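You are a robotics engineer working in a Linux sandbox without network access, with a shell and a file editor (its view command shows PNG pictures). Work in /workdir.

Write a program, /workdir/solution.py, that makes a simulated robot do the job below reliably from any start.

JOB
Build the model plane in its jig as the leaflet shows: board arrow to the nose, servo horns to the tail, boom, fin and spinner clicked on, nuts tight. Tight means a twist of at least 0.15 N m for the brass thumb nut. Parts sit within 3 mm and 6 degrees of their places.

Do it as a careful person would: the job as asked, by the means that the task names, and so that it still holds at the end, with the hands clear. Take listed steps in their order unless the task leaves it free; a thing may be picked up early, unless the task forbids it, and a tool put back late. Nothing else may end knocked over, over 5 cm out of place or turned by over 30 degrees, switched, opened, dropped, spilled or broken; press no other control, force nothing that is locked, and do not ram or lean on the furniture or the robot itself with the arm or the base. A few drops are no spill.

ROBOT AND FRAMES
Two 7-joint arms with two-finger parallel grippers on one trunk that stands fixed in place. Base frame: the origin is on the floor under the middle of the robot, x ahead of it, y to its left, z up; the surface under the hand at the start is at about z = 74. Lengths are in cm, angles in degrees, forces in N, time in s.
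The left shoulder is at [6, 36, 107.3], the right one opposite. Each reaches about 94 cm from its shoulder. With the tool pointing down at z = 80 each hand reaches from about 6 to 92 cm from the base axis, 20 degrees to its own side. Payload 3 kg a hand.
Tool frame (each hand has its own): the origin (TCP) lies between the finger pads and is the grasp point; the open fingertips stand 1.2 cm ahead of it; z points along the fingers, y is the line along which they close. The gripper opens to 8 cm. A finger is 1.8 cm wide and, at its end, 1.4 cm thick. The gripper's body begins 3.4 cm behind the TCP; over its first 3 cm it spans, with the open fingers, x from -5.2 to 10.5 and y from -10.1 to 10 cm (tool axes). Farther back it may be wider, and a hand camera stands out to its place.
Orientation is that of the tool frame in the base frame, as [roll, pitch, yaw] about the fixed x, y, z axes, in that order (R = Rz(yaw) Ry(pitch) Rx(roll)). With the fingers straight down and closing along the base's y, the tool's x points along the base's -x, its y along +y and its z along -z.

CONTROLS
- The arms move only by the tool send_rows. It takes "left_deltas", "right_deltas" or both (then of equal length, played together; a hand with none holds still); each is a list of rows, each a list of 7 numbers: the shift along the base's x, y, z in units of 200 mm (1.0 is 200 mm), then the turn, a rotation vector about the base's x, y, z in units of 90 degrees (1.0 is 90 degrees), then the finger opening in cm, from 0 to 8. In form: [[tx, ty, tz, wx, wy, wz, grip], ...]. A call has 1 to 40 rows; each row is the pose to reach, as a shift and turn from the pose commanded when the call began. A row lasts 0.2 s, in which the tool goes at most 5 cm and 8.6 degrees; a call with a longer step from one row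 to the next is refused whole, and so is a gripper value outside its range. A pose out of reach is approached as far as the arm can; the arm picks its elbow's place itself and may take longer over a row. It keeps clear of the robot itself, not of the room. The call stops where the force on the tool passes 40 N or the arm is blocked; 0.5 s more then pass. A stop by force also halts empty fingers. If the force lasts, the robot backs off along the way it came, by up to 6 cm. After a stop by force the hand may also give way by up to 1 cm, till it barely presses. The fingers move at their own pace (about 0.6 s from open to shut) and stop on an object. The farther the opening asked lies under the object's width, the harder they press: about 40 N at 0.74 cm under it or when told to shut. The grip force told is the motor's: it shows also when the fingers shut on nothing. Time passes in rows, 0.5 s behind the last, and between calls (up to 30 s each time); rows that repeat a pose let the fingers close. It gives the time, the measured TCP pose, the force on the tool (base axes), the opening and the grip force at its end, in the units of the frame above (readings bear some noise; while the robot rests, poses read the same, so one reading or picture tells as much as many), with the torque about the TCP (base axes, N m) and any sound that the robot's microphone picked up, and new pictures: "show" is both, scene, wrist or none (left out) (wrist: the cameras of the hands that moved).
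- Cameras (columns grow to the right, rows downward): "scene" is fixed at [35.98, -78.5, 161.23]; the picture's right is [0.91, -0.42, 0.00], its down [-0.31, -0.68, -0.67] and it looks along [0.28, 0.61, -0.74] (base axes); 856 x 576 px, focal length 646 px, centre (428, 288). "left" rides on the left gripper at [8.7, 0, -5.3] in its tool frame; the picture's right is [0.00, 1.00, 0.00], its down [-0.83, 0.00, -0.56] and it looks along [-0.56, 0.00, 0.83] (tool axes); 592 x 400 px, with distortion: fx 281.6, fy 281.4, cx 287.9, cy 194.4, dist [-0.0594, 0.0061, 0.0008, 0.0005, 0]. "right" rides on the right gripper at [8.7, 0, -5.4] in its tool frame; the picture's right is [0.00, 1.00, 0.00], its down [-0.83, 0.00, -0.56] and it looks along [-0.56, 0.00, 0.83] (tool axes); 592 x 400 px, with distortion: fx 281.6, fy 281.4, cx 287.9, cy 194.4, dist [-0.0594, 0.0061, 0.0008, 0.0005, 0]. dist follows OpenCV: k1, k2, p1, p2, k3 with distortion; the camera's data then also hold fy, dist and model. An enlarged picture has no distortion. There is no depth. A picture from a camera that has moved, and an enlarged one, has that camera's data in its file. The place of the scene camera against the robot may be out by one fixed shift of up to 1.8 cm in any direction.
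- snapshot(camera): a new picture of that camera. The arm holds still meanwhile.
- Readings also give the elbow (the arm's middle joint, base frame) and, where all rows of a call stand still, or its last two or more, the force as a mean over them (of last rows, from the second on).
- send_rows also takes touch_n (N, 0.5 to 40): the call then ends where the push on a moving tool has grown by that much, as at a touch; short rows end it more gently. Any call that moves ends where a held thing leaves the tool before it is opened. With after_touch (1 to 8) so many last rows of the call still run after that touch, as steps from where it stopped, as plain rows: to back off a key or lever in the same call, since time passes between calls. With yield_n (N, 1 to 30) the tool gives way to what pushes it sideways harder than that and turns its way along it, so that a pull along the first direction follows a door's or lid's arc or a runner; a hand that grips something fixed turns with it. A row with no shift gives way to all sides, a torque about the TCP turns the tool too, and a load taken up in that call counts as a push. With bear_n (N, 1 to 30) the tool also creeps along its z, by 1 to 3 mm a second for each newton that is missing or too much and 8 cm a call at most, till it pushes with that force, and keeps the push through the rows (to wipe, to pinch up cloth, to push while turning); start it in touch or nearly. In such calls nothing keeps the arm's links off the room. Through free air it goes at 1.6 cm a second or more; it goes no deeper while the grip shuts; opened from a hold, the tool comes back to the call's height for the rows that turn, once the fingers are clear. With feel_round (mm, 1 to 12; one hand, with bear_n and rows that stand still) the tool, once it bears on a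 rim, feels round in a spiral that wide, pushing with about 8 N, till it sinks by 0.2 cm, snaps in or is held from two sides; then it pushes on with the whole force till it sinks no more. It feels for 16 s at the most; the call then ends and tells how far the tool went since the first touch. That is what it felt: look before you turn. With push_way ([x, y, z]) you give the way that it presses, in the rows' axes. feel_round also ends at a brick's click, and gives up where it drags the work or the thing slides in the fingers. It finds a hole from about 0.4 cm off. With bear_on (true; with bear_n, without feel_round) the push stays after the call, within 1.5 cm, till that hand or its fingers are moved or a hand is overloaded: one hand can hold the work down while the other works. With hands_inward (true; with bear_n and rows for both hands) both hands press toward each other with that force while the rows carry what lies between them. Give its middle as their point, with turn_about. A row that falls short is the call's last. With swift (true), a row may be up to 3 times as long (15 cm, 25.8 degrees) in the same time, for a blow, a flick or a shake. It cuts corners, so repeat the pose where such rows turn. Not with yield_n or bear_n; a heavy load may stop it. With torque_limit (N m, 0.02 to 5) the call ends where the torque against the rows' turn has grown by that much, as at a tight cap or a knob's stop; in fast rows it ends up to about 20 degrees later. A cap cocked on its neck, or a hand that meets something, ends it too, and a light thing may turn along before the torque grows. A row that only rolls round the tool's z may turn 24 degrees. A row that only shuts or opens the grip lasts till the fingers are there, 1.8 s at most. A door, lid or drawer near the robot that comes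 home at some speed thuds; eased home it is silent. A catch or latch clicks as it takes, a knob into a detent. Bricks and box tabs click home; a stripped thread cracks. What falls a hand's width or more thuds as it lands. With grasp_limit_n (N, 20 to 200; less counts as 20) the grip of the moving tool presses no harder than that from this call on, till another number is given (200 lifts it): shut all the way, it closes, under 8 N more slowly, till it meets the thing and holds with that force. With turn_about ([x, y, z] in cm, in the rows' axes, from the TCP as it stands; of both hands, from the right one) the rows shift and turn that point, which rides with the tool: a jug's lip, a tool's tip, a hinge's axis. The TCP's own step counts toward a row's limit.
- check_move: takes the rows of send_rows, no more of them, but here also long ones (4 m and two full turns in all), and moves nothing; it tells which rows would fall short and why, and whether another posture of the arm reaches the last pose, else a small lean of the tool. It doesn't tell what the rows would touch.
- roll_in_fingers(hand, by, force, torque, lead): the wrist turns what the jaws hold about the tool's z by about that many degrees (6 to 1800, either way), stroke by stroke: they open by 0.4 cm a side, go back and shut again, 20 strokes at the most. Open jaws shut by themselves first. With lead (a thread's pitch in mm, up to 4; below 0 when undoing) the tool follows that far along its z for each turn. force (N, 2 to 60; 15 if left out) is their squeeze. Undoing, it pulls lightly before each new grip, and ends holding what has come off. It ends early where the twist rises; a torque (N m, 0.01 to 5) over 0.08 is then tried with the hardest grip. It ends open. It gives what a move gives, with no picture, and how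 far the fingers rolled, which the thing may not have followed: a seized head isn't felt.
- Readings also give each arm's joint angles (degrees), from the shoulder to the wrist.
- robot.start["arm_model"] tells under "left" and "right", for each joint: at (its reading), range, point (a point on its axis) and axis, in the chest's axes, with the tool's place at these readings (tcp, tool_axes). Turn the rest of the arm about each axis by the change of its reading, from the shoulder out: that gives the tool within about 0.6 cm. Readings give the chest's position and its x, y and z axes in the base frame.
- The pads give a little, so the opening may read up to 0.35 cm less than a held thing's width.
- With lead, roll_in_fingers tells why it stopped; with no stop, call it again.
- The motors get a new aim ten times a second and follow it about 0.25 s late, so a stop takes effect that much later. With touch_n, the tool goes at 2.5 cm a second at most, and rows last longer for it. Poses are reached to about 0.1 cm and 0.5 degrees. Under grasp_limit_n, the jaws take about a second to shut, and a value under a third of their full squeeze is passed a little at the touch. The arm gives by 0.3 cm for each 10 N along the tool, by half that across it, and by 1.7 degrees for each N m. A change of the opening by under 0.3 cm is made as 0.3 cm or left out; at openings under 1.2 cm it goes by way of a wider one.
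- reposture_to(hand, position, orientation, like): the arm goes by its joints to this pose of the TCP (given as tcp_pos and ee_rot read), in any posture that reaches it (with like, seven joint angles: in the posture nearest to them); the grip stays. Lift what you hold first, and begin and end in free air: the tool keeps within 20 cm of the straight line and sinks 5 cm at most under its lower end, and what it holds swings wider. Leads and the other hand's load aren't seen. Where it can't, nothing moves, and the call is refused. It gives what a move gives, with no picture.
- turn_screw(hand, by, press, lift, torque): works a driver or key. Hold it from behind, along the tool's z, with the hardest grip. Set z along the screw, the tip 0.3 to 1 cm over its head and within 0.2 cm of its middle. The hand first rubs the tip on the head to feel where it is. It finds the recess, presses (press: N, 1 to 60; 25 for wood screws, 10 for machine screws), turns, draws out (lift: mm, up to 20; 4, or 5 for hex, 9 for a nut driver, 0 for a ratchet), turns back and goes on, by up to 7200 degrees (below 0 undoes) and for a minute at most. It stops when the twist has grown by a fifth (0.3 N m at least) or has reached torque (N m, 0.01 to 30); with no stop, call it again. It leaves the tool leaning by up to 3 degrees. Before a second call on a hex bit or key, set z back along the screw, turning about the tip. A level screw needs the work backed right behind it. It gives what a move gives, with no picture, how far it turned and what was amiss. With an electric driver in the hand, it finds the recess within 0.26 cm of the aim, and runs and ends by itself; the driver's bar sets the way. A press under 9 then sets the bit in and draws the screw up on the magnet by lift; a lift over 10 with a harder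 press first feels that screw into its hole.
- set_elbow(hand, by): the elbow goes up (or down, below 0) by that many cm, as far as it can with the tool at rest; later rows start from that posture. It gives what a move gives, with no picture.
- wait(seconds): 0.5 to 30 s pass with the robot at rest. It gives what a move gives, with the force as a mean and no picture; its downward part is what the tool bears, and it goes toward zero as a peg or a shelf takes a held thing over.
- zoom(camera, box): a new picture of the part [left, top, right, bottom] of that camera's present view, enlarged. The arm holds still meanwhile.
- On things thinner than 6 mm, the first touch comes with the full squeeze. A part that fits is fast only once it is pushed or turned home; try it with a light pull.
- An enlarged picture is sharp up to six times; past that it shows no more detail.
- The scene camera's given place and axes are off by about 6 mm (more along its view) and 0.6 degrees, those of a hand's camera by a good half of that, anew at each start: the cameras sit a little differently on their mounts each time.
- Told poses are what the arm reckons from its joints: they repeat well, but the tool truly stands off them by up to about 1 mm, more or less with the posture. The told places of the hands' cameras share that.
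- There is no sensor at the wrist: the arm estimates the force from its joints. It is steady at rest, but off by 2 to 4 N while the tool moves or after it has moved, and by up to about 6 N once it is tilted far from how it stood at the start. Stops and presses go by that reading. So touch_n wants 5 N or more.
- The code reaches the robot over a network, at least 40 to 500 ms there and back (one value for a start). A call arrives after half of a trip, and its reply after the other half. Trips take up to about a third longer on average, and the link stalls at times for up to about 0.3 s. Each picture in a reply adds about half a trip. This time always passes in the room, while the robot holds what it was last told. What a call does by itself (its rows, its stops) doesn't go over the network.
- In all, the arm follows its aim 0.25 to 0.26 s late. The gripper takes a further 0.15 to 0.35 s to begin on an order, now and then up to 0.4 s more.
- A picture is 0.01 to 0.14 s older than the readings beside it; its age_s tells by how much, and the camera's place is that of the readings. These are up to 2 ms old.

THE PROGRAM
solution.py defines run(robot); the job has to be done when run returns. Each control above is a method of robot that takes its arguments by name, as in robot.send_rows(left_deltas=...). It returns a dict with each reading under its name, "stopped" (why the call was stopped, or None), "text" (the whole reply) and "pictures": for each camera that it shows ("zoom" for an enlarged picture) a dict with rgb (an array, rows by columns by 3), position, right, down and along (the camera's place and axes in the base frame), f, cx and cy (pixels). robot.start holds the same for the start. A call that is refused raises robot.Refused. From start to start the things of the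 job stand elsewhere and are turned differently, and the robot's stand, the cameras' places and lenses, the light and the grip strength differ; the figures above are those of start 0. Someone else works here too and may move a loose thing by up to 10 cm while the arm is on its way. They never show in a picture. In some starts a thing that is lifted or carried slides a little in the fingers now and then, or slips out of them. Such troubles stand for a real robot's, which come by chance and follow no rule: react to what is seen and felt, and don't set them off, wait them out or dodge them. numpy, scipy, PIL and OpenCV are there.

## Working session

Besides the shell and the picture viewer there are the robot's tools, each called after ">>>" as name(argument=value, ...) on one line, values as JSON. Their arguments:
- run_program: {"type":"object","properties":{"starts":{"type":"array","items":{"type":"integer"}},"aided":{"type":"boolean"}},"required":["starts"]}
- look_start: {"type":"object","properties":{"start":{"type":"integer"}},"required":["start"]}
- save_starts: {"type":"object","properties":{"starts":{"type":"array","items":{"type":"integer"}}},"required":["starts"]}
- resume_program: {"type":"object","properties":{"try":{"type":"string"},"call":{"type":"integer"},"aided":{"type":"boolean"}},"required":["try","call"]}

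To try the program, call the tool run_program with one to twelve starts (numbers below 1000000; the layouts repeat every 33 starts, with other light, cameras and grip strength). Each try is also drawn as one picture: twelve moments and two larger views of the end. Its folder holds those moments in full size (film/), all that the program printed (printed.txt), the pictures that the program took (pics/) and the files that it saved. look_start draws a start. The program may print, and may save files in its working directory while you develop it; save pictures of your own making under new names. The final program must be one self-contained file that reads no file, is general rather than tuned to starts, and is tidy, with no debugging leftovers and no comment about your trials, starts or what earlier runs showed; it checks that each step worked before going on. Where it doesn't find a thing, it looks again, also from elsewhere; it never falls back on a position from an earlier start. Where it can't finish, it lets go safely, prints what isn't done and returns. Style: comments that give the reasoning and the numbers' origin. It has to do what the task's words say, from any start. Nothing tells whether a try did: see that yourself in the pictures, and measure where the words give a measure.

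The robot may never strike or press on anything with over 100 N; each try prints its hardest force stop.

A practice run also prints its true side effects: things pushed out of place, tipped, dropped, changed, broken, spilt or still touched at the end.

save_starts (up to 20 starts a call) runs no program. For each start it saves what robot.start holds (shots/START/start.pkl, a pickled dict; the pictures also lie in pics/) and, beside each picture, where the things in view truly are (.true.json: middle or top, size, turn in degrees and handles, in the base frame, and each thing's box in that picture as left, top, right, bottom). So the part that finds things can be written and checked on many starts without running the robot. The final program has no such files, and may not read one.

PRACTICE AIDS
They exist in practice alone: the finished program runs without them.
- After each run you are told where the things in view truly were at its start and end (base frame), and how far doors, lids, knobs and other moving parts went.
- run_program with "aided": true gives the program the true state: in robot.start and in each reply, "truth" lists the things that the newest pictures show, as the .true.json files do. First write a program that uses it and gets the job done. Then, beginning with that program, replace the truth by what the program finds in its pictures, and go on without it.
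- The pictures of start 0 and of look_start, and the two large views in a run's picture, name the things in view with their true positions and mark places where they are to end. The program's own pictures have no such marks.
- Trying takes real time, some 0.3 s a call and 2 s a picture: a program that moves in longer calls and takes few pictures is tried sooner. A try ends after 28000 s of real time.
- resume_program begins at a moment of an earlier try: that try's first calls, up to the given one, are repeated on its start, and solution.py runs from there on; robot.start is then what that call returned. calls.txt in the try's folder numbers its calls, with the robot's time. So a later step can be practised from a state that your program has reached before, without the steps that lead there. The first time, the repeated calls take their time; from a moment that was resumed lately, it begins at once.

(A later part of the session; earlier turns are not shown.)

```bash
cd /workdir && ls src dev runs | head -150 && wc -l src/*.py && cat src/j_job.py
```

```text
dev:
F23.pkl
base0.py
build.py
cal1011.pkl
cal3.pkl
cal3b.pkl
dv.py
e1.py
e2.py
e3.py
e4.py
e5.py
e6.py
e7.py
ed.py
f1.py
f2.py
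f3.py
fus.pkl
g1.py
g10.py
g11.py
g2.py
g3.py
g4.py
g5.py
g6.py
g7.py
g8.py
g9.py
h1.py
h2.py
h3.py
h4.py
h5.py
h6.py
h7.py
jig.pkl
k1.py
k10.py
k11.py
k2.py
k3.py
k4.py
k5.py
k6.py
k7.py
k8.py
k9.py
kin0.py
l11.pkl
lg.py
lib.py
m1.py
m2.py
m3.py
m4.py
m5.py
m6.py
m7.py
m8.py
m9.py
mont.py
ms.py
p1.py
p2.py
p3.py
p4.py
parts.pkl
pv.py
q1.py
r1.py
r2.py
r3.py
rec.py
resume.py
s1.py
s2.py
s3.py
s4.py
s5.py
sf.py
sims.sh
st.py
surveys.txt
t1.py
tail.py
v1.py
v2.py
v3.py
v4.py
x1.py

runs:
002_start1
003_start2
004_start2
005_start2
007_start3
008_start10
008_start11
009_start10
009_start11
010_start11
011_start3
012_start44
013_start44
014_start44
015_start0
015_start1
015_start10
015_start11
015_start2
015_start3
015_start4
015_start5
015_start6
015_start7
015_start8
015_start9
016_start6
017_start0
018_start3
019_start0
020_start0
021_start0
022_start0
023_start0
024_start0
025_start0
026_start0
027_start0
028_start0
029_start0
030_start34
031_start35
031_start37
031_start38
031_start39
031_start40
031_start41
031_start42
031_start43
031_start45
031_start77
032_start46
032_start47
032_start48
032_start49
   224 src/a_geom.py
   167 src/b_kit.py
   254 src/c_vision.py
   110 src/d_find.py
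   162 src/d_kinds.py
   128 src/e_chain.py
   198 src/f_arm.py
   108 src/g_grip.py
   266 src/h_bench.py
   457 src/i_plan.py
   427 src/j_job.py
  2501 total


# ----------------------------------------------------------------------------------------------
# The job: taking parts, setting them down or in place, and checking each of these.
# ----------------------------------------------------------------------------------------------

# With fewer edge points than these in view, a part counts as hidden.
FEW = 40


class Job(Planner):
    def take_stock(self):
        """Finds the jig, the leaflet and the parts, and how the cameras truly sit."""
        self.plane = self.find_jig([Picture(self.robot.start["pictures"][arm.side], arm.camera, fingers(arm.tool, arm.gap))
                                    for arm in self.arms])
        # Nothing on the bench is higher than the leaflet's 25 cm, so these moves need no map.
        for x, y, z in ((46, 24, 112), (38, 26, 122), (56, 28, 116)):
            if self.plane is None:
                for arm, s in zip(self.arms, (1, -1)):
                    T = shift(x, s * y, z) @ DOWN
                    arm.swing_to(arm.chain.posture(T)[0], T)
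                self.plane = self.find_jig([arm.picture() for arm in self.arms])
        if self.plane is None:
            raise Trouble("the jig wasn't found")
        pictures = []
        for round in range(3):
            pictures += self.survey(round)
            if self.calibrate(pictures):
                self.leaflet = self.find_leaflet(pictures)
                self.locate([part for part in self.parts if part.T is None], pictures, dropped=round > 0)
                if self.leaflet is not None and all(part.T is not None for part in self.parts):
                    return
        if self.leaflet is None:
            raise Trouble("the fuselage and the leaflet didn't both show clearly")

    def views(self, arm, part, T, near):
        """Pictures of a part in the pose T: a close one round the point `near`, and a whole one if the part is large."""
        if part.shape.radius < 4:
            return [arm.picture(apply(T, part.shape.middle), part.shape.radius + 0.3)]
        return [arm.picture(near, 3.0), arm.picture()]

    def search(self, part):
        """Looks for a part that isn't where it was thought to be: round where it was last, then all over the table."""
        if part.last_seen is not None:
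            near, pictures = np.r_[part.last_seen[:2], self.plane[2, 3]], []
            arm = min(self.arms, key=lambda arm: np.linalg.norm(arm.chain.shoulder - near))
            self.park(self.other(arm))
            arm.jaws(8)
            for angle in (0, 70, -70):
                side = apply(turn(Z, angle), unit((arm.chain.shoulder - near) * (1, 1, 0)))
                if self.look_from(arm, near + 28 * Z + 10 * side, near, side):
                    pictures.append(arm.picture())
                    if len(pictures) > 1 and self.locate([part], pictures, dropped=True):
                        return
        if not any(self.locate([part], self.survey(round), dropped=True) for round in range(3)):
            raise Failure(f"the {part.kind.name} wasn't found")

    def sight(self, arm, part, move, T, slack):
        """The pose of a part that is about to be taken, from a close look; it was thought to be T."""
        site = move.site
        fit = self.settle(part, T, self.views(arm, part, T, apply(T, site)), slack)
        self.log("  sight", f"{fit.support:.2f}/{fit.count}", fit.moved[:3], np.degrees(fit.moved[3:]))
        if fit.count < FEW:
            # The plane is in the camera's way: what was seen before has to do.
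            fit.T = T
        elif fit.support < 0.45:
            part.lose(apply(T, part.shape.middle))
            raise Trouble("it isn't where it was")
        if part.kind.round and abs(T[2, 2]) > 0.7:
            # A round part shows no turn about its axis.
            fit.T = shift(*(apply(fit.T, site) - apply(T, site))) @ T
        part.T = part.kind.grounded(part.kind.nearest(fit.T, T), apply(T, part.shape.points)[:, 2].min())
        # The slant of a small round part is hard to see, and matters little.
        if not part.kind.same(part.T, T, 0.8 * slack, (25 if part.kind.round else 10) * slack):
            raise Trouble("it has moved a little")
        return part.T

    def doubt(self, point, but=None):
        """After a touch where all should be free: the loose parts round there may have been moved."""
        self.doubtful += [part for part in self.parts if part is not but and part.T is not None and not (part.mounted or part.pushes)
                          and np.linalg.norm((part.T[:3, 3] - point)[:2]) < 14 + part.shape.radius]

    def close_in(self, arm, tool):
        arm.go(tool @ shift(0, 0, -3.0))
        left = np.linalg.norm(arm.feel(tool, 8, 0.4))
        if left > 0.25:
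            self.doubt(tool[:3, 3])
            raise Trouble(f"the hand touched something {left:.1f} cm early")

    def approach(self, part, move):
        """Brings the open hand to a part.  As that may be moved meanwhile, it is looked at again on the way."""
        arm = move.arm
        self.park(self.other(arm))
        self.travel(arm, *move.hover)
        arm.jaws(move.opening)
        T = self.sight(arm, part, move, move.source, 0.5)
        if isinstance(move, Push):
            T = shift(*apply(T, move.site) - apply(move.source, move.site)) @ move.source
        if min(self.obstacles(part).hand_gaps(T @ move.hold, move.opening)) < -0.1:
            raise Trouble("it lies a little otherwise, and leaves no room for that grip")
        self.close_in(arm, T @ move.hold)

    def take(self, part, move):
        """Grips a part, after a last look just before the jaws shut."""
        arm, site = move.arm, move.site
        self.approach(part, move)
        self.sight(arm, part, move, part.T, 0.35)
        arm.shut(20 if move.grip.askew else part.kind.squeeze)
        self.log("  shut", "gap %.2f of %.2f" % (arm.gap, move.grip.width), arm.reply[arm.side + "_grasp_force"])
        # The pads give by up to 0.35 cm, and a round part sinks into their grooves.
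        if not move.grip.thickness - 0.55 < arm.gap < move.grip.width + 0.15:
            raise Trouble(f"the jaws shut to {arm.gap:.1f} cm, not {move.grip.thickness:.1f} cm")
        # Shutting centres the part between the pads and turns its faces square to them.
        off = apply(inv(arm.tool) @ part.T, site) - apply(inv(move.hold), site)
        part.in_hand = shift(*off * (1, 0, 1)) @ inv(move.hold)

    def check_hold(self, arm, part, pictures):
        """Measures how the part sits in the fingers, and returns whether it was in view for that.
        It can slide along the pads and turn about their normal."""
        T, others = arm.tool @ part.in_hand, self.things(part)
        firm = Fit(part.shape, T, pictures, (0.07, 0.06, 0.07, 0.7, 1.0, 0.7), 0.25, arm.tool, arm.tool[:3, 3], others)
        slid = Fit(part.shape, T, pictures, (0.5, 0.06, 0.5, 1.0, 10, 1.0), 1.0, arm.tool, arm.tool[:3, 3], others)
        fit = slid if slid.support > firm.support + 0.06 else firm
        self.log("  hold", f"{firm.support:.2f} {slid.support:.2f}/{firm.count}", firm.moved[:3], np.degrees(firm.moved[3:]), slid.moved[:3], np.degrees(slid.moved[3:]))
        if firm.count < FEW:
            return False
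        if fit.support < 0.4:
            raise Trouble("it doesn't show in the fingers as it should")
        part.in_hand = inv(arm.tool) @ fit.T
        return True

    def base_seen(self, step, pictures, part_pose):
        """How far off these pictures show what the step's part goes on: this takes out the arm's own error."""
        base, where = step.on and step.on.part, self.target(step)[0][:3, 3]
        shape, T = (base.shape, base.T) if base else (FUSELAGE, self.plane)
        others = [thing for thing in self.things(step.part, base) if thing[0] is not shape] + [(step.kind.shape, part_pose)]
        fit = Fit(shape, T, pictures, (0.12, 0.12, 0.1, *[0.7 if base else 0.2] * 3), 0.3, pivot=where, others=others)
        self.log("  base", f"{fit.support:.2f}/{fit.count}", fit.moved[:3], np.degrees(fit.moved[3:]), np.sqrt(np.diag(fit.covariance))[:3] * 10)
        return fit.T @ inv(T) if fit.support > 0.35 else np.eye(4)

    def let_go(self, arm, part, opening):
        part.T, part.in_hand = arm.tool @ part.in_hand, None
        arm.jaws(opening)
        arm.back_off(HOVER / 2)

    def set_down(self, part, move, T):
        """Sets the held part down on the table, in about the pose T."""
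        arm = move.arm
        self.travel(arm, shift(0, 0, 3) @ T @ move.hold, part=part)
        self.check_hold(arm, part, self.views(arm, part, arm.tool @ part.in_hand, arm.tool[:3, 3]))
        tool = part.kind.grounded(T @ move.hold @ part.in_hand, self.plane[2, 3] + 0.04) @ inv(part.in_hand)
        arm.go(shift(0, 0, 0.8) @ tool, 1.0)
        left = np.linalg.norm(arm.feel(tool))
        self.log("  down", left)
        if left > 0.5:
            self.doubt(arm.tool[:3, 3], part)
            raise Trouble(f"it touched something {left:.1f} cm over the table")
        self.let_go(arm, part, move.release)
        part.T = part.kind.settled(part.T, self.plane[2, 3])

    def draw_out(self, part, move):
        """Draws the held part along and lets it go.  How it lies then is left to a new look."""
        arm = move.arm
        arm.go(shift(0, 0, move.LIFT) @ arm.aim)
        left = arm.feel(move.goal @ inv(move.source) @ arm.aim, 8, 0.6)
        self.log("  drawn", left)
        arm.feel(shift(0, 0, -move.LIFT) @ arm.aim)
        self.let_go(arm, part, move.release)
        self.park(arm)
        part.lose(apply(part.T, part.shape.middle))

    def shove(self, part, push, stick=None):
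        """Pushes a part along, gently, with the finger or stick that stands behind it.  It is left to a new look."""
        arm, start = push.arm, push.arm.aim
        left = arm.feel(push.goal @ inv(push.source) @ start, 8, 0.6)
        self.log("  pushed", left)
        part.T = arm.aim @ inv(start) @ part.T
        try:
            arm.go(shift(*-0.4 * push.way) @ arm.aim, 0.4)
            arm.back_off(HOVER / 2)
            self.park(arm, stick)
        finally:
            part.lose(apply(part.T, part.shape.middle))

    def rake(self, arm, stick, part):
        """Pushes a part out of its corner with the long part that was just taken."""
        self.park(arm, stick)
        self.check_hold(arm, stick, self.views(arm, stick, arm.tool @ stick.in_hand, arm.tool[:3, 3]))
        push = self.push(part, [arm], 0.05, (stick.shape, stick.in_hand))
        if push:
            self.log(part.kind.name, "rake", describe(push))
            self.travel(arm, *push.hover, part=stick)
            self.close_in(arm, push.source @ push.hold)
            self.shove(part, push, stick)

    def insert(self, step, move):
        """Brings the held part onto its pegs or into its pocket, aiming by pictures that show both."""
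        arm, part = move.arm, step.part
        seat, out = self.target(step)
        self.travel(arm, *move.above, part=part)
        for attempt in range(3):
            pictures = self.views(arm, part, arm.tool @ part.in_hand, arm.tool[:3, 3])
            pictures += [arm.picture(seat[:3, 3] + step.lead / 2 * out, 4.5)] if len(pictures) < 2 else []
            if not self.check_hold(arm, part, pictures):
                # The propeller's blade can stand between camera and spinner; from farther out it doesn't.
                self.travel(arm, shift(*6 * out) @ move.above[0], part=part)
                self.check_hold(arm, part, self.views(arm, part, arm.tool @ part.in_hand, arm.tool[:3, 3]))
                self.travel(arm, *move.above, part=part)
            goal = self.base_seen(step, pictures, arm.tool @ part.in_hand) @ move.goal
            tool, way = goal @ inv(part.in_hand), np.linalg.norm(move.put.out) - 1
            arm.go(shift(*(way + 0.4) * out) @ tool, 0.4)
            left = -arm.feel(tool) @ out
            self.log("  in", "left %.2f of %.2f" % (left, way), arm.force, (arm.reply["stopped"] or "")[:60], arm.clicked)
            if left > 0.15 and step.fix != "thread":
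                arm.bear(-out, 12, **({"feel_round": 3} if left > way - 0.45 else {}))
                left = (arm.tool - tool)[:3, 3] @ out
                self.log("  on", "left %.2f" % left, apply(inv(tool), arm.tool[:3, 3]), arm.force, arm.clicked, said(arm))
            # A nut sinks 0.4 cm over the stud's tip before it meets the thread.
            if left < way - (0.25 if step.fix == "thread" else 0.45):
                return
            arm.go(shift(*(way + 1) * out) @ tool, 0.5)
        raise Trouble("it doesn't go in")

    def press(self, arm, step):
        """Pushes the held part home; one that has to click, harder each time till it does."""
        for newtons in (14, 22, 30) if step.fix == "click" else (8,):
            if not arm.clicked:
                arm.bear(-self.target(step)[1], newtons)
                self.log("  press", newtons, arm.tool[:3, 3], arm.force, said(arm))

    def tighten(self, arm):
        """Runs a nut down its 1 mm thread.  0.25 N m leaves room for the wrist's error over the 0.15 asked for."""
        for _ in range(6):
            reply = arm.call("roll_in_fingers", hand=arm.side, by=1800, force=15, torque=0.25, lead=1.0)
            arm.aim, arm.opening = arm.tool, arm.gap
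            self.log("  roll", arm.tool[:3, 3], arm.gap, said(arm))
            if reply["stopped"]:
                return "torque asked" in reply["stopped"]
        return False

    def check_seat(self, arm, step):
        """Looks at the part in its place, and returns how far out it stands along its way in."""
        part, (seat, out) = step.part, self.target(step)
        axes = pose(np.c_[unit(np.cross(self.plane[:3, 1], out)), self.plane[:3, 1], out], (0, 0, 0))
        for back in (0, 6):
            if back:
                self.travel(arm, shift(*back * out) @ arm.aim)
            pictures = self.views(arm, part, part.T, seat[:3, 3])
            pictures += [arm.picture(seat[:3, 3], 4.5)] if len(pictures) < 2 else []
            drift = self.base_seen(step, pictures, part.T)
            home, others = drift @ part.kind.nearest(seat, part.T), [(shape, drift @ T) for shape, T in self.things(part)]
            fit = Fit(part.shape, home, pictures, (0.06, 0.06, 0.4, 1.5, 1.5, 1.5), 0.7, axes, home[:3, 3], others)
            if fit.count >= FEW:
                break
        self.log("  seat", f"{fit.support:.2f}/{fit.count}", fit.moved[:3], np.degrees(fit.moved[3:]))
        if fit.support < 0.4:
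            part.lose(seat[:3, 3])
            raise Trouble("it doesn't show in its place")
        part.T = inv(drift) @ fit.T
        return fit.moved[2]

    def mount(self, step, move):
        """Puts the held part in its place, or pushes it on there, and checks that it is home and fast."""
        arm, part = move.arm, step.part
        arm.clicked = False
        if not part.pushes:
            self.insert(step, move)
        if step.fix == "thread":
            fast = self.tighten(arm)
        else:
            if part.pushes or step.fix == "click" and not move.put.short:
                self.press(arm, step)
            fast = arm.clicked and step.fix == "click"
        part.pushes += 1
        self.let_go(arm, part, move.release)
        proud = self.check_seat(arm, step)
        # The task allows 0.3 cm; a picture tells the depth to about 0.1.
        if fast and proud > 0.4:
            raise Failure(f"the {part.kind.name} is stuck {proud:.1f} cm short of its place")
        part.mounted = fast or step.fix is None and proud < 0.22

    def carry_out(self, part, move):
        """Makes a move and returns whether it went well.  If not, it gets to a state that the job can go on from."""
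        self.log(part.kind.name, "mount" if move.put.step else "stick" if move.put.errand else type(move).__name__.lower(), describe(move))
        try:
            if isinstance(move, Push):
                self.approach(part, move)
                self.shove(part, move)
            else:
                self.take(part, move)
                if move.put.step:
                    self.mount(move.put.step, move)
                elif isinstance(move, Drag):
                    self.draw_out(part, move)
                else:
                    if move.put.errand:
                        part.T = move.goal
                        self.rake(move.arm, part, move.put.errand)
                    self.set_down(part, move, move.goal)
            self.checkpoint()
            return True
        except Trouble as trouble:
            print(f"{part.kind.name}: {trouble}")
            self.log("  TROUBLE", trouble)
            self.failed.append(move)
            self.recover(part, move)
            self.checkpoint()
            return False

    def make_room(self, step, waiting, room):
        """Moves a neighbour of the step's part away, if that helps; returns whether it does."""
        blocker = self.blocker(step, waiting, room)
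        if blocker:
            self.log(step.kind.name, "blocked by", blocker.kind.name)
            self.advance(blocker, False, (*waiting, step))
        return bool(blocker)

    def free(self, step, waiting):
        """Does something for a part that the hand can't get at: moves a neighbour away, or else pushes it with a
        finger that has very little room, or else with the boom or the bridge.  Returns whether there was a way."""
        part = step.part
        arms = sorted(self.arms, key=lambda arm: np.linalg.norm(arm.chain.shoulder - part.T[:3, 3]))
        if self.make_room(step, waiting, 0.2):
            return True
        push = self.push(part, arms, 0.1)
        if push:
            self.carry_out(part, push)
        if push or self.make_room(step, waiting, 0.1):
            return True
        sticks = [other for kind in (BOOM, BRIDGE) for other in self.parts if other.kind is kind and other is not part and not other.mounted]
        for arm, stick in itertools.product(arms, sticks):
            for _ in range(4):
                self.find_lost()
                move = self.stick_move(stick, arm, part)
                went = move and self.carry_out(stick, move)
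                if part.T is None:
                    return True
                if not move or went and move.put.errand:
                    break
        return False

    def find_lost(self):
        """Looks for the parts whose poses are unknown or in doubt."""
        while self.doubtful:
            part = self.doubtful.pop()
            if part.T is not None:
                part.lose(apply(part.T, part.shape.middle))
        for part in self.parts:
            if part.T is None:
                self.search(part)

    def attempt(self, step, mounting, waiting):
        """Does the next thing toward what `advance` is to do, and returns whether that is done."""
        part = step.part
        self.find_lost()
        if not (mounting or waiting or self.endangered(step)):
            return True
        # What doesn't go home when it is pushed on twice is taken out and put in anew.
        move = part.pushes in (1, 2) and self.second_grip(step)
        if not move:
            part.pushes = 0
            move = mounting and self.plan(step) or self.clearing(step)
        if move:
            return self.carry_out(part, move) and bool(part.mounted or waiting)
        if not self.free(step, waiting):
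            raise Failure(f"the {part.kind.name} lies where no hand can take it")
        return False

    def advance(self, step, mounting, waiting=()):
        """Mounts the step's part or, ahead of its turn, sees to it that it can be mounted then.
        If other steps are `waiting` for the room that the part takes up, it only goes out of their way."""
        for _ in range(16):
            try:
                if self.attempt(step, mounting, waiting):
                    return
            except Trouble as trouble:
                print(f"{step.kind.name}: {trouble}")
                self.log("  TROUBLE outside", trouble)
        raise Failure(f"the {step.kind.name} gave trouble time after time")

    def lay_down(self, arm):
        """Lowers whatever the hand may hold till it touches something, and lets it go."""
        if arm.holds:
            arm.feel(shift(0, 0, TABLE + 1.3 - arm.aim[2, 3]) @ arm.aim, 6, 0.4)
            arm.jaws(arm.gap + 0.7)
            arm.back_off(HOVER / 2)

    def recover(self, part, move):
        """After a trouble the hand draws back.  A part that it still holds goes back to the table by feel alone,
        and is looked for anew like one that has slipped out."""
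        arm, T, table = move.arm, move.source, self.plane[2, 3]
        if part.in_hand is None:
            arm.jaws(arm.opening or move.opening)
            if np.linalg.norm((arm.tool - T @ move.hold)[:3, 3]) < HOVER - 1:
                arm.feel(move.hover[0], 12, 0.8)
            return
        try:
            if apply(T, part.shape.points)[:, 2].min() > table + 0.3:
                T = part.kind.grounded(shift(*self.spots(part, self.obstacles(part))[0] - apply(T, part.shape.middle)) @ T, table)
            if arm.holds:
                self.travel(arm, shift(0, 0, 3) @ T @ move.hold, part=part)
        finally:
            part.lose(arm.tool[:3, 3])
            self.lay_down(arm)

    def build(self):
        for k, step in enumerate(self.steps):
            # From the boom on, the plane overhangs the table: first clear away what would be caught under it.
            for later in self.steps[k + 1:] if step.kind is BOOM and not step.part.mounted else ():
                self.advance(later, False)
                self.checkpoint()
            if not step.part.mounted:
                self.advance(step, True)

    def finish(self):
        """Lets go of what is still held, takes the hands clear and tells what isn't done."""
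        for arm in self.arms if self.plane is not None else ():
            try:
                self.lay_down(arm)
                self.park(arm)
            except Trouble as trouble:
                print(f"The {arm.side} hand isn't clear: {trouble}")
        left = [step.kind.name for step in self.steps if not step.part.mounted]
        print(f"Not mounted: {', '.join(left)}." if left else "The plane is built.")

    def checkpoint(self):
        pass
```

```bash
cd /workdir && cat src/h_bench.py && cat dev/tail.py dev/s3.py dev/build.py
```

```text
# ----------------------------------------------------------------------------------------------
# The bench: what stands where, and free moves between those things.
# ----------------------------------------------------------------------------------------------

STAND = Shape(FUSELAGE.solids + JIG.solids, step=0.2)


def looking(arm, eye, at, up):
    """The tool pose that puts the arm's camera at `eye`, looking at a point, with the picture's top toward `up`."""
    along = unit(np.subtract(at, eye))
    right = unit(np.cross(along, up))
    return pose(np.c_[right, np.cross(along, right), along], eye) @ inv(arm.mount @ arm.camera.error)


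class Bench:
    def __init__(self, robot):
        self.robot = robot
        self.arms = [Arm(robot, side) for side in ("left", "right")]
        self.plane, self.leaflet, self.parts = None, None, [Part(kind) for kind in KIT]

    def things(self, *but):
        fixed = [(FUSELAGE, self.plane), (JIG, self.plane), (NEXT_BENCH, self.plane), (LEAFLET, self.leaflet)]
        return [(shape, T) for shape, T in fixed + [(p.shape, p.T) for p in self.parts if p not in but] if T is not None]

    def obstacles(self, *but):
        return Obstacles(self.plane, self.things(*but))

    def log(self, *words):
        print(*words)

    def other(self, arm):
        return self.arms[arm is self.arms[0]]

    def room(self, arm, T, q, obstacles, opening, load=None):
        """The least gap round an arm in this posture, while the other is parked; `load` is (shape, pose in the tool)."""
        other = self.other(arm)
        # The balls are generous, and the fingertips end 1.2 cm ahead of the TCP.
        gaps = [*obstacles.hand_gaps(T, opening), T[2, 3] - self.plane[2, 3] - 1.2,
                obstacles.arm_gap(arm.chain.balls(q), other.balls(other.parked)) + 2.5]
        if load is not None:
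            shape, place = load[0], T @ load[1]
            gaps += [obstacles.gap(shape, place), apply(place, shape.points)[:, 2].min() - self.plane[2, 3]]
        return min(gaps)

    def way_out(self, arm, T, start, *among, spare=2.0):
        """The nearest pose and posture with that much room to spare that a straight line leads to from these, or None."""
        least = self.room(arm, T, start, *among)
        if least >= spare:
            return T, start
        back, aside = -T[:3, 2], self.plane[:3, 1] * np.sign(apply(inv(self.plane), T[:3, 3])[1])
        for way in unit([Z, Z + back, back, Z + aside, Z + 3 * aside, Z + unit(arm.chain.shoulder - T[:3, 3])]):
            q = start
            for distance in (0.6, 1.3, *np.arange(2.1, 18, 1.2)):
                here, last = shift(*distance * way) @ T, q
                q = arm.chain.posture(here, last, 1)[0]
                room = -1 if q is None or np.abs(q - last).max() > 25 else self.room(arm, here, q, *among)
                if room >= spare:
                    return here, q
                if room < min(least - 0.05, 0.25) - (2 - spare) / 4:
                    break
        return None

    def route(self, arm, start, end, *among, spare=2.0):
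        """Poses and postures that lead from start to end, or None.  The first and the last leg are straight; between
        them the arm goes by its joints, on a path that is known to about a cm, and as low as there is room."""
        def raised(T, q, z):
            # Far out, the arm can only rise by drawing in as well.
            for back in (0, 3, 6, 10):
                high = shift(*back * unit((arm.chain.shoulder - T[:3, 3]) * (1, 1, 0)) + (0, 0, z - T[2, 3])) @ T
                posture = arm.chain.posture(high, q)[0]
                if posture is not None:
                    return high, posture
            return None, None

        first = self.way_out(arm, *start, *among, spare=spare)
        last = self.room(arm, *end, *among) > -0.2 and self.way_out(arm, *end, *among, spare=spare)
        for z in self.plane[2, 3] + np.array([0, 12, 16, 20, 25, 30, 36]) if first and last else ():
            way = [first] + [raised(T, q, z) for T, q in (first, last) if z > T[2, 3] + 1] + [last]
            if all(q is not None for _, q in way):
                path = np.vstack([np.linspace(a, b, int(np.abs(b - a)[:6].sum() / 3 + abs(b - a)[6] / 8) + 2)
                                  for (_, a), (_, b) in zip(way, way[1:])])
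                if all(self.room(arm, arm.chain.forward(q), q, *among) > spare - 0.5 for k in range(5) for q in path[k::5]):
                    return way + [end]
        return None

    def way(self, arm, T, q, part):
        """A route from where the arm is.  Moves are planned with 2 cm to spare; some of that may be used up
        where things turn out a little otherwise."""
        among = self.obstacles(part), arm.gap, None if part is None else (part.shape, part.in_hand)
        routes = (self.route(arm, (arm.tool, arm.q), (T, q), *among, spare=spare) for spare in (2.0, 1.5) if q is not None)
        return next(filter(None, routes), None)

    def travel(self, arm, T, q=None, part=None):
        """Takes the arm, and the part that it may hold, through free air to the pose T; if need be by the parking place."""
        q = arm.chain.posture(T)[0] if q is None else q
        way = self.way(arm, T, q, part)
        if not way and q is not None and T is not arm.parking:
            self.park(arm, part)
            arm.jaws(arm.opening if part else 8)
            way = self.way(arm, T, q, part)
        if not way:
            raise Trouble(f"no free way for the {arm.side} arm")
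        if way[0][0] is not arm.tool:
            arm.go(way[0][0])
        for place, posture in way[1:-1]:
            arm.swing_to(posture, place)
        arm.go(T)

    def park(self, arm, part=None):
        """Where the map shows no way out, the hand feels its way back along its fingers, and then upward."""
        if not arm.is_parked:
            for retreat in (-arm.tool[:3, 2], Z, Z):
                if self.way(arm, arm.parking, arm.parked, part):
                    break
                arm.feel(shift(*4 * retreat) @ arm.aim, 8, 0.6)
            self.travel(arm, arm.parking, arm.parked, part)

    def find_jig(self, pictures):
        """The plane's frame, from the jig's wood and then from the edges of jig and fuselage."""
        views = [View(picture, []) for picture in pictures]
        wood = Pattern(Shape(JIG.solids + [box(-13, 13, -4.5, 4.5, 6.58, 9.13, "lid")]), np.eye(4), "wood", 700)
        # The task gives the table's height; the jig stands before the robot with the nose to its right.
        trials = np.array(list(itertools.product(range(40, 86, 2), range(-30, 41, 2), np.radians(range(-110, -69, 8)))))
        right, seen = wood.agreement(views, trials, TABLE)
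        best = trials[np.argmax(right - 0.4 * seen)]
        _, share, T = max(wood.search(views, best, TABLE, best[2:]), default=(0, 0, np.eye(4)))
        fit = Fit(STAND, T, pictures, (1, 1, 0.3, 1e-3, 1e-3, 3), 1.2)
        return fit.T if share > 0.45 and fit.support > 0.42 else None

    def stations(self, arm):
        """Where the camera takes stock: over both sides of the jig, then close to the fuselage from three sides."""
        s = 1 if arm.side == "right" else -1
        outer, inner, mid = 37 * s - 3, 12 * s - 3, 3 * s
        return [((outer, -19, 40), (outer, -15, 0), -Y), ((inner, -19, 40), (inner, -15, 0), -Y),
                ((mid, -11, 27), (mid, 0, 8), -Y), ((mid + 11 * s, 0, 27), (mid, 0, 8), s * X),
                ((mid, 10, 27), (mid, 0, 8), Y), ((inner, 16, 36), (inner, 13, 0), Y), ((outer, 16, 36), (outer, 13, 0), Y)]

    def look_from(self, arm, eye, at, up):
        """Takes the camera there, or as far toward there as the arm goes with ease; returns whether it went."""
        obstacles = self.obstacles()
        for back, rise in sorted(itertools.product(np.arange(0, 20, 2.5), (0, 4, 8)), key=sum):
            T = looking(arm, eye + back * unit((arm.chain.shoulder - eye) * (1, 1, 0)) + rise * Z, at, up)
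            q, strain = arm.chain.posture(T)
            if strain < 4 and self.room(arm, T, q, obstacles, arm.gap) >= 2 \
                    and self.route(arm, (arm.aim, arm.q), (T, q), obstacles, arm.gap):
                self.travel(arm, T, q)
                return True
        return False

    def survey(self, round):
        """Pictures of the whole table.  Later rounds look from aside, behind and under what hid a thing before."""
        pictures, aside = [], np.array([(0, 0, 0), (7, -9, -2), (-7, 5, -2)][round])
        for arm in self.arms:
            self.park(self.other(arm))
            arm.jaws(8)
            for eye, at, up in self.stations(arm):
                if self.look_from(arm, *apply(self.plane, [eye + aside, at]), self.plane[:3, :3] @ up):
                    pictures.append(arm.picture())
        return pictures

    def calibrate(self, pictures):
        """Finds the plane's frame and both cameras' true mounts from the fuselage as each picture shows it."""
        cameras = [arm.camera for arm in self.arms]
        for slack in (2.0, 0.5, 0.3):
            # The task gives the mounts' scatter, and that the table is level and at z = 74.
            spread = np.r_[9, 9, 0.1, 1e-5, 1e-5, 1, np.tile([0.4, 0.4, 0.6, 0.007, 0.007, 0.007], 2)]
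            so_far = np.r_[0, 0, self.plane[2, 3] - TABLE, 0, 0, 0,
                           np.ravel([(camera.error[:3, 3], rotvec(camera.error)) for camera in cameras])]
            sightings = []
            for picture in pictures:
                fit = Fit(STAND, self.plane, [picture], (1, 1, 1, 1, 1, 1), slack, pivot=self.plane[:3, 3])
                if fit.support > 0.5 and fit.count > 150:
                    # A camera that truly sits elsewhere shows the fuselage moved the other way.
                    M = inv(fit.frame) @ picture.T
                    by_mount = np.block([[M[:3, :3], np.cross(M[:3, 3], M[:3, :3], axis=0)], [np.zeros((3, 3)), M[:3, :3]]])
                    J = np.hstack([np.eye(6)] + [-by_mount * (picture.camera is camera) for camera in cameras])
                    # The arm's own reckoning is off by some 0.6 mm and 0.08 degrees, differently in each posture.
                    wobble = by_mount @ np.diag([0.06] * 3 + [0.0014] * 3)
                    sightings.append((J, fit.moved, np.linalg.inv(fit.covariance + wobble @ wobble.T)))
            step = np.zeros(18)
            for k in range(4):
                H, b = np.diag(spread ** -2), -so_far / spread ** 2
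                for J, moved, weight in sightings:
                    rest = moved - J @ step
                    weight = weight / (1 + rest @ weight @ rest / 12) if k else weight
                    H, b = H + J.T @ weight @ J, b + J.T @ weight @ moved
                step = np.linalg.solve(H, b)
            self.plane = shift(*step[:3]) @ self.plane @ turn(Z, np.degrees(step[5]))
            for camera, error in zip(cameras, step[6:].reshape(2, 6)):
                camera.error = camera.error @ nudge(error)
        self.log("cal", len(sightings), show(self.plane), [show(c.error) for c in cameras], "rest", np.std([(m - J @ step)[:3] for J, m, _ in sightings], 0))
        return all(sum(J[:, k:k + 6].any() for J, _, _ in sightings) >= 3 for k in (6, 12))

    def find_leaflet(self, pictures):
        """The leaflet's pose: its face is white, and it stands behind the jig."""
        views = [View(picture, [(STAND, self.plane)]) for picture in pictures]
        face = apply(turn(X, 58), [(x, y, 0) for x in np.arange(-20.5, 21) for y in (0.5, 1.5, 3)]
                     + [(s * 20.5, y, 0) for s in SIDES for y in range(4, 14)])
        beside = [(x, y, 0) for x in np.arange(-20.5, 21) for y in (-0.5, -1.5)] \
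            + [(s * x, y, 0) for s in SIDES for x in (21.5, 22.5) for y in np.arange(0, 4, 0.4)]
        trials = [self.plane @ shift(x, y, 0) @ turn(Z, a) for x in range(-12, 9) for y in np.arange(17, 31, 0.5) for a in range(-6, 7, 2)]
        contrast = np.zeros(len(trials))
        for points, sign in ((face, 1), (beside, -1)):
            points = np.array([apply(T, points) for T in trials])
            white, seen = np.sum([view.sample(0, points) for view in views], 0).sum(2)
            contrast += sign * white / (seen + 1)
        fit = Fit(LEAFLET, trials[contrast.argmax()], pictures, (1, 1, 0.05, 0.1, 0.1, 2), 1.0, others=[(STAND, self.plane)],
                  region=lambda points: points[:, 1] < 0.63 * points[:, 2] + 0.1)
        self.log("leaflet", contrast.max(), fit.support, show(inv(self.plane) @ fit.T))
        return fit.T if contrast.max() > 0.15 and fit.support > 0.6 else None

    def on_table(self, point):
        x, y, _ = apply(inv(self.plane), point)
        return -64 < x < 54 and -43 < y < 43

    def settle(self, part, T, pictures, slack):
        """Fits a part that lies on the table to the edges in these pictures."""
        near = [p for p in pictures if p.inside(p.project(apply(T, part.shape.cloud[::7])), 4).any()]
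        near = sorted(near, key=lambda p: -p.scale(T[:3, 3]))[:5]
        tilt = 4 if part.kind is SPINNER else 0.1
        fit = Fit(part.shape, T, near, (slack, slack, 0.05, tilt, tilt, 60 * slack / part.shape.radius), slack,
                  others=self.things(part))
        fit.T = part.kind.levelled(fit.T)
        return fit

    def locate(self, parts, pictures, dropped=False):
        """Looks for these parts in the pictures; returns whether all were found.  The others are left without a pose."""
        for part in parts:
            part.T = None
        views, table = [View(picture, self.things()) for picture in pictures], self.plane[2, 3]
        for kind in dict.fromkeys(part.kind for part in parts):
            wanted = [part for part in parts if part.kind is kind]
            patterns = itertools.chain(*kind.patterns[:None if dropped else kind.usual])
            found = [(merit, share, T, apply(T, kind.shape.middle))
                     for merit, share, T in candidates(patterns, views, table, self.on_table) if share > 0.45]
            places = []
            while found and len(places) < len(wanted) + 3:
                # Colours tell the place; whether it is this part, and which way it lies, its edges tell better.
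                most, _, _, middle = found[0]
                here = [np.linalg.norm(f[3] - middle) < max(0.5 * kind.shape.radius, 1.0) for f in found]
                rivals = []
                for merit, share, T, _ in itertools.compress(found, here):
                    if merit >= most - 0.4 * abs(most) and len(rivals) < 6 and not any(kind.same(T, other, 0.5, 8) for _, other in rivals):
                        rivals.append((share, T))
                found = [f for f, taken in zip(found, here) if not taken]
                if kind is SPINNER:
                    # Its shaded end isn't white, so the colours don't tell which way it points.
                    rivals += [(rivals[0][0], kind.grounded(shift(*middle) @ S @ kind.rests[0] @ shift(*-kind.shape.middle), table))
                               for S in spins(12)]
                fits = [(self.settle(wanted[0], T, pictures, 1.0 if kind is SPINNER else 0.6), share) for share, T in rivals]
                if not places and max(fit.support for fit, _ in fits) < 0.55:
                    # Grey faces look much like the table, which can put the colours' guess over a cm off.
                    fits += [(self.settle(wanted[0], T, pictures, 1.5), share - 0.1) for share, T in rivals[:3]]
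                for fit, _ in fits:
                    # A glimpse of a few edge points proves little: by chance, a fifth of them meet some edge.
                    fit.support += (0.2 - fit.support) / (1 + fit.count / (20 * kind.shape.radius))
                places.append(max(((fit.support + 0.6 * share + 0.4 * min(most, 1), fit) for fit, share in fits), key=lambda f: f[0]))
                self.log(f"{kind.name:18s} merit {most:.2f}", " ".join(f"{s:.2f}/{f.support:.2f}" for f, s in fits), show(places[-1][1].T))
            for _, fit in sorted(places, key=lambda f: -f[0]):
                if wanted and fit.support > 0.4 and self.obstacles().gap(kind.shape, fit.T) > -0.4:
                    wanted.pop(0).T = kind.grounded(fit.T, table)
                    for view in views:
                        view.strike(kind.shape, fit.T)
        return all(part.T is not None for part in parts)


def run(robot):
    job = Job(robot)
    try:
        job.take_stock()
        job.build()
    except (Trouble, Failure) as reason:
        print(f"The job can't be finished: {reason}.")
    finally:
        job.finish()

@guarded
def run(robot):
    job = Job(robot); harness(job)
    try:
        job.take_stock(); job.checkpoint()
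        job.build()
    except (Trouble, Failure) as reason:
        print(f"The job can't be finished: {reason}.")
    finally:
        job.finish()
import sys,glob
s=''.join(open(f).read() for f in sorted(glob.glob('/workdir/src/*.py')))
if len(sys.argv)>1:
    s='import os; os.environ["OPENBLAS_NUM_THREADS"]="1"\n'+s+open('/workdir/dev/rec.py').read()+''.join(open('/workdir/dev/'+a).read() for a in sys.argv[1:])
compile(s,'solution.py','exec'); open('/workdir/solution.py','w').write(s); print(len(s.splitlines()),'lines')
```

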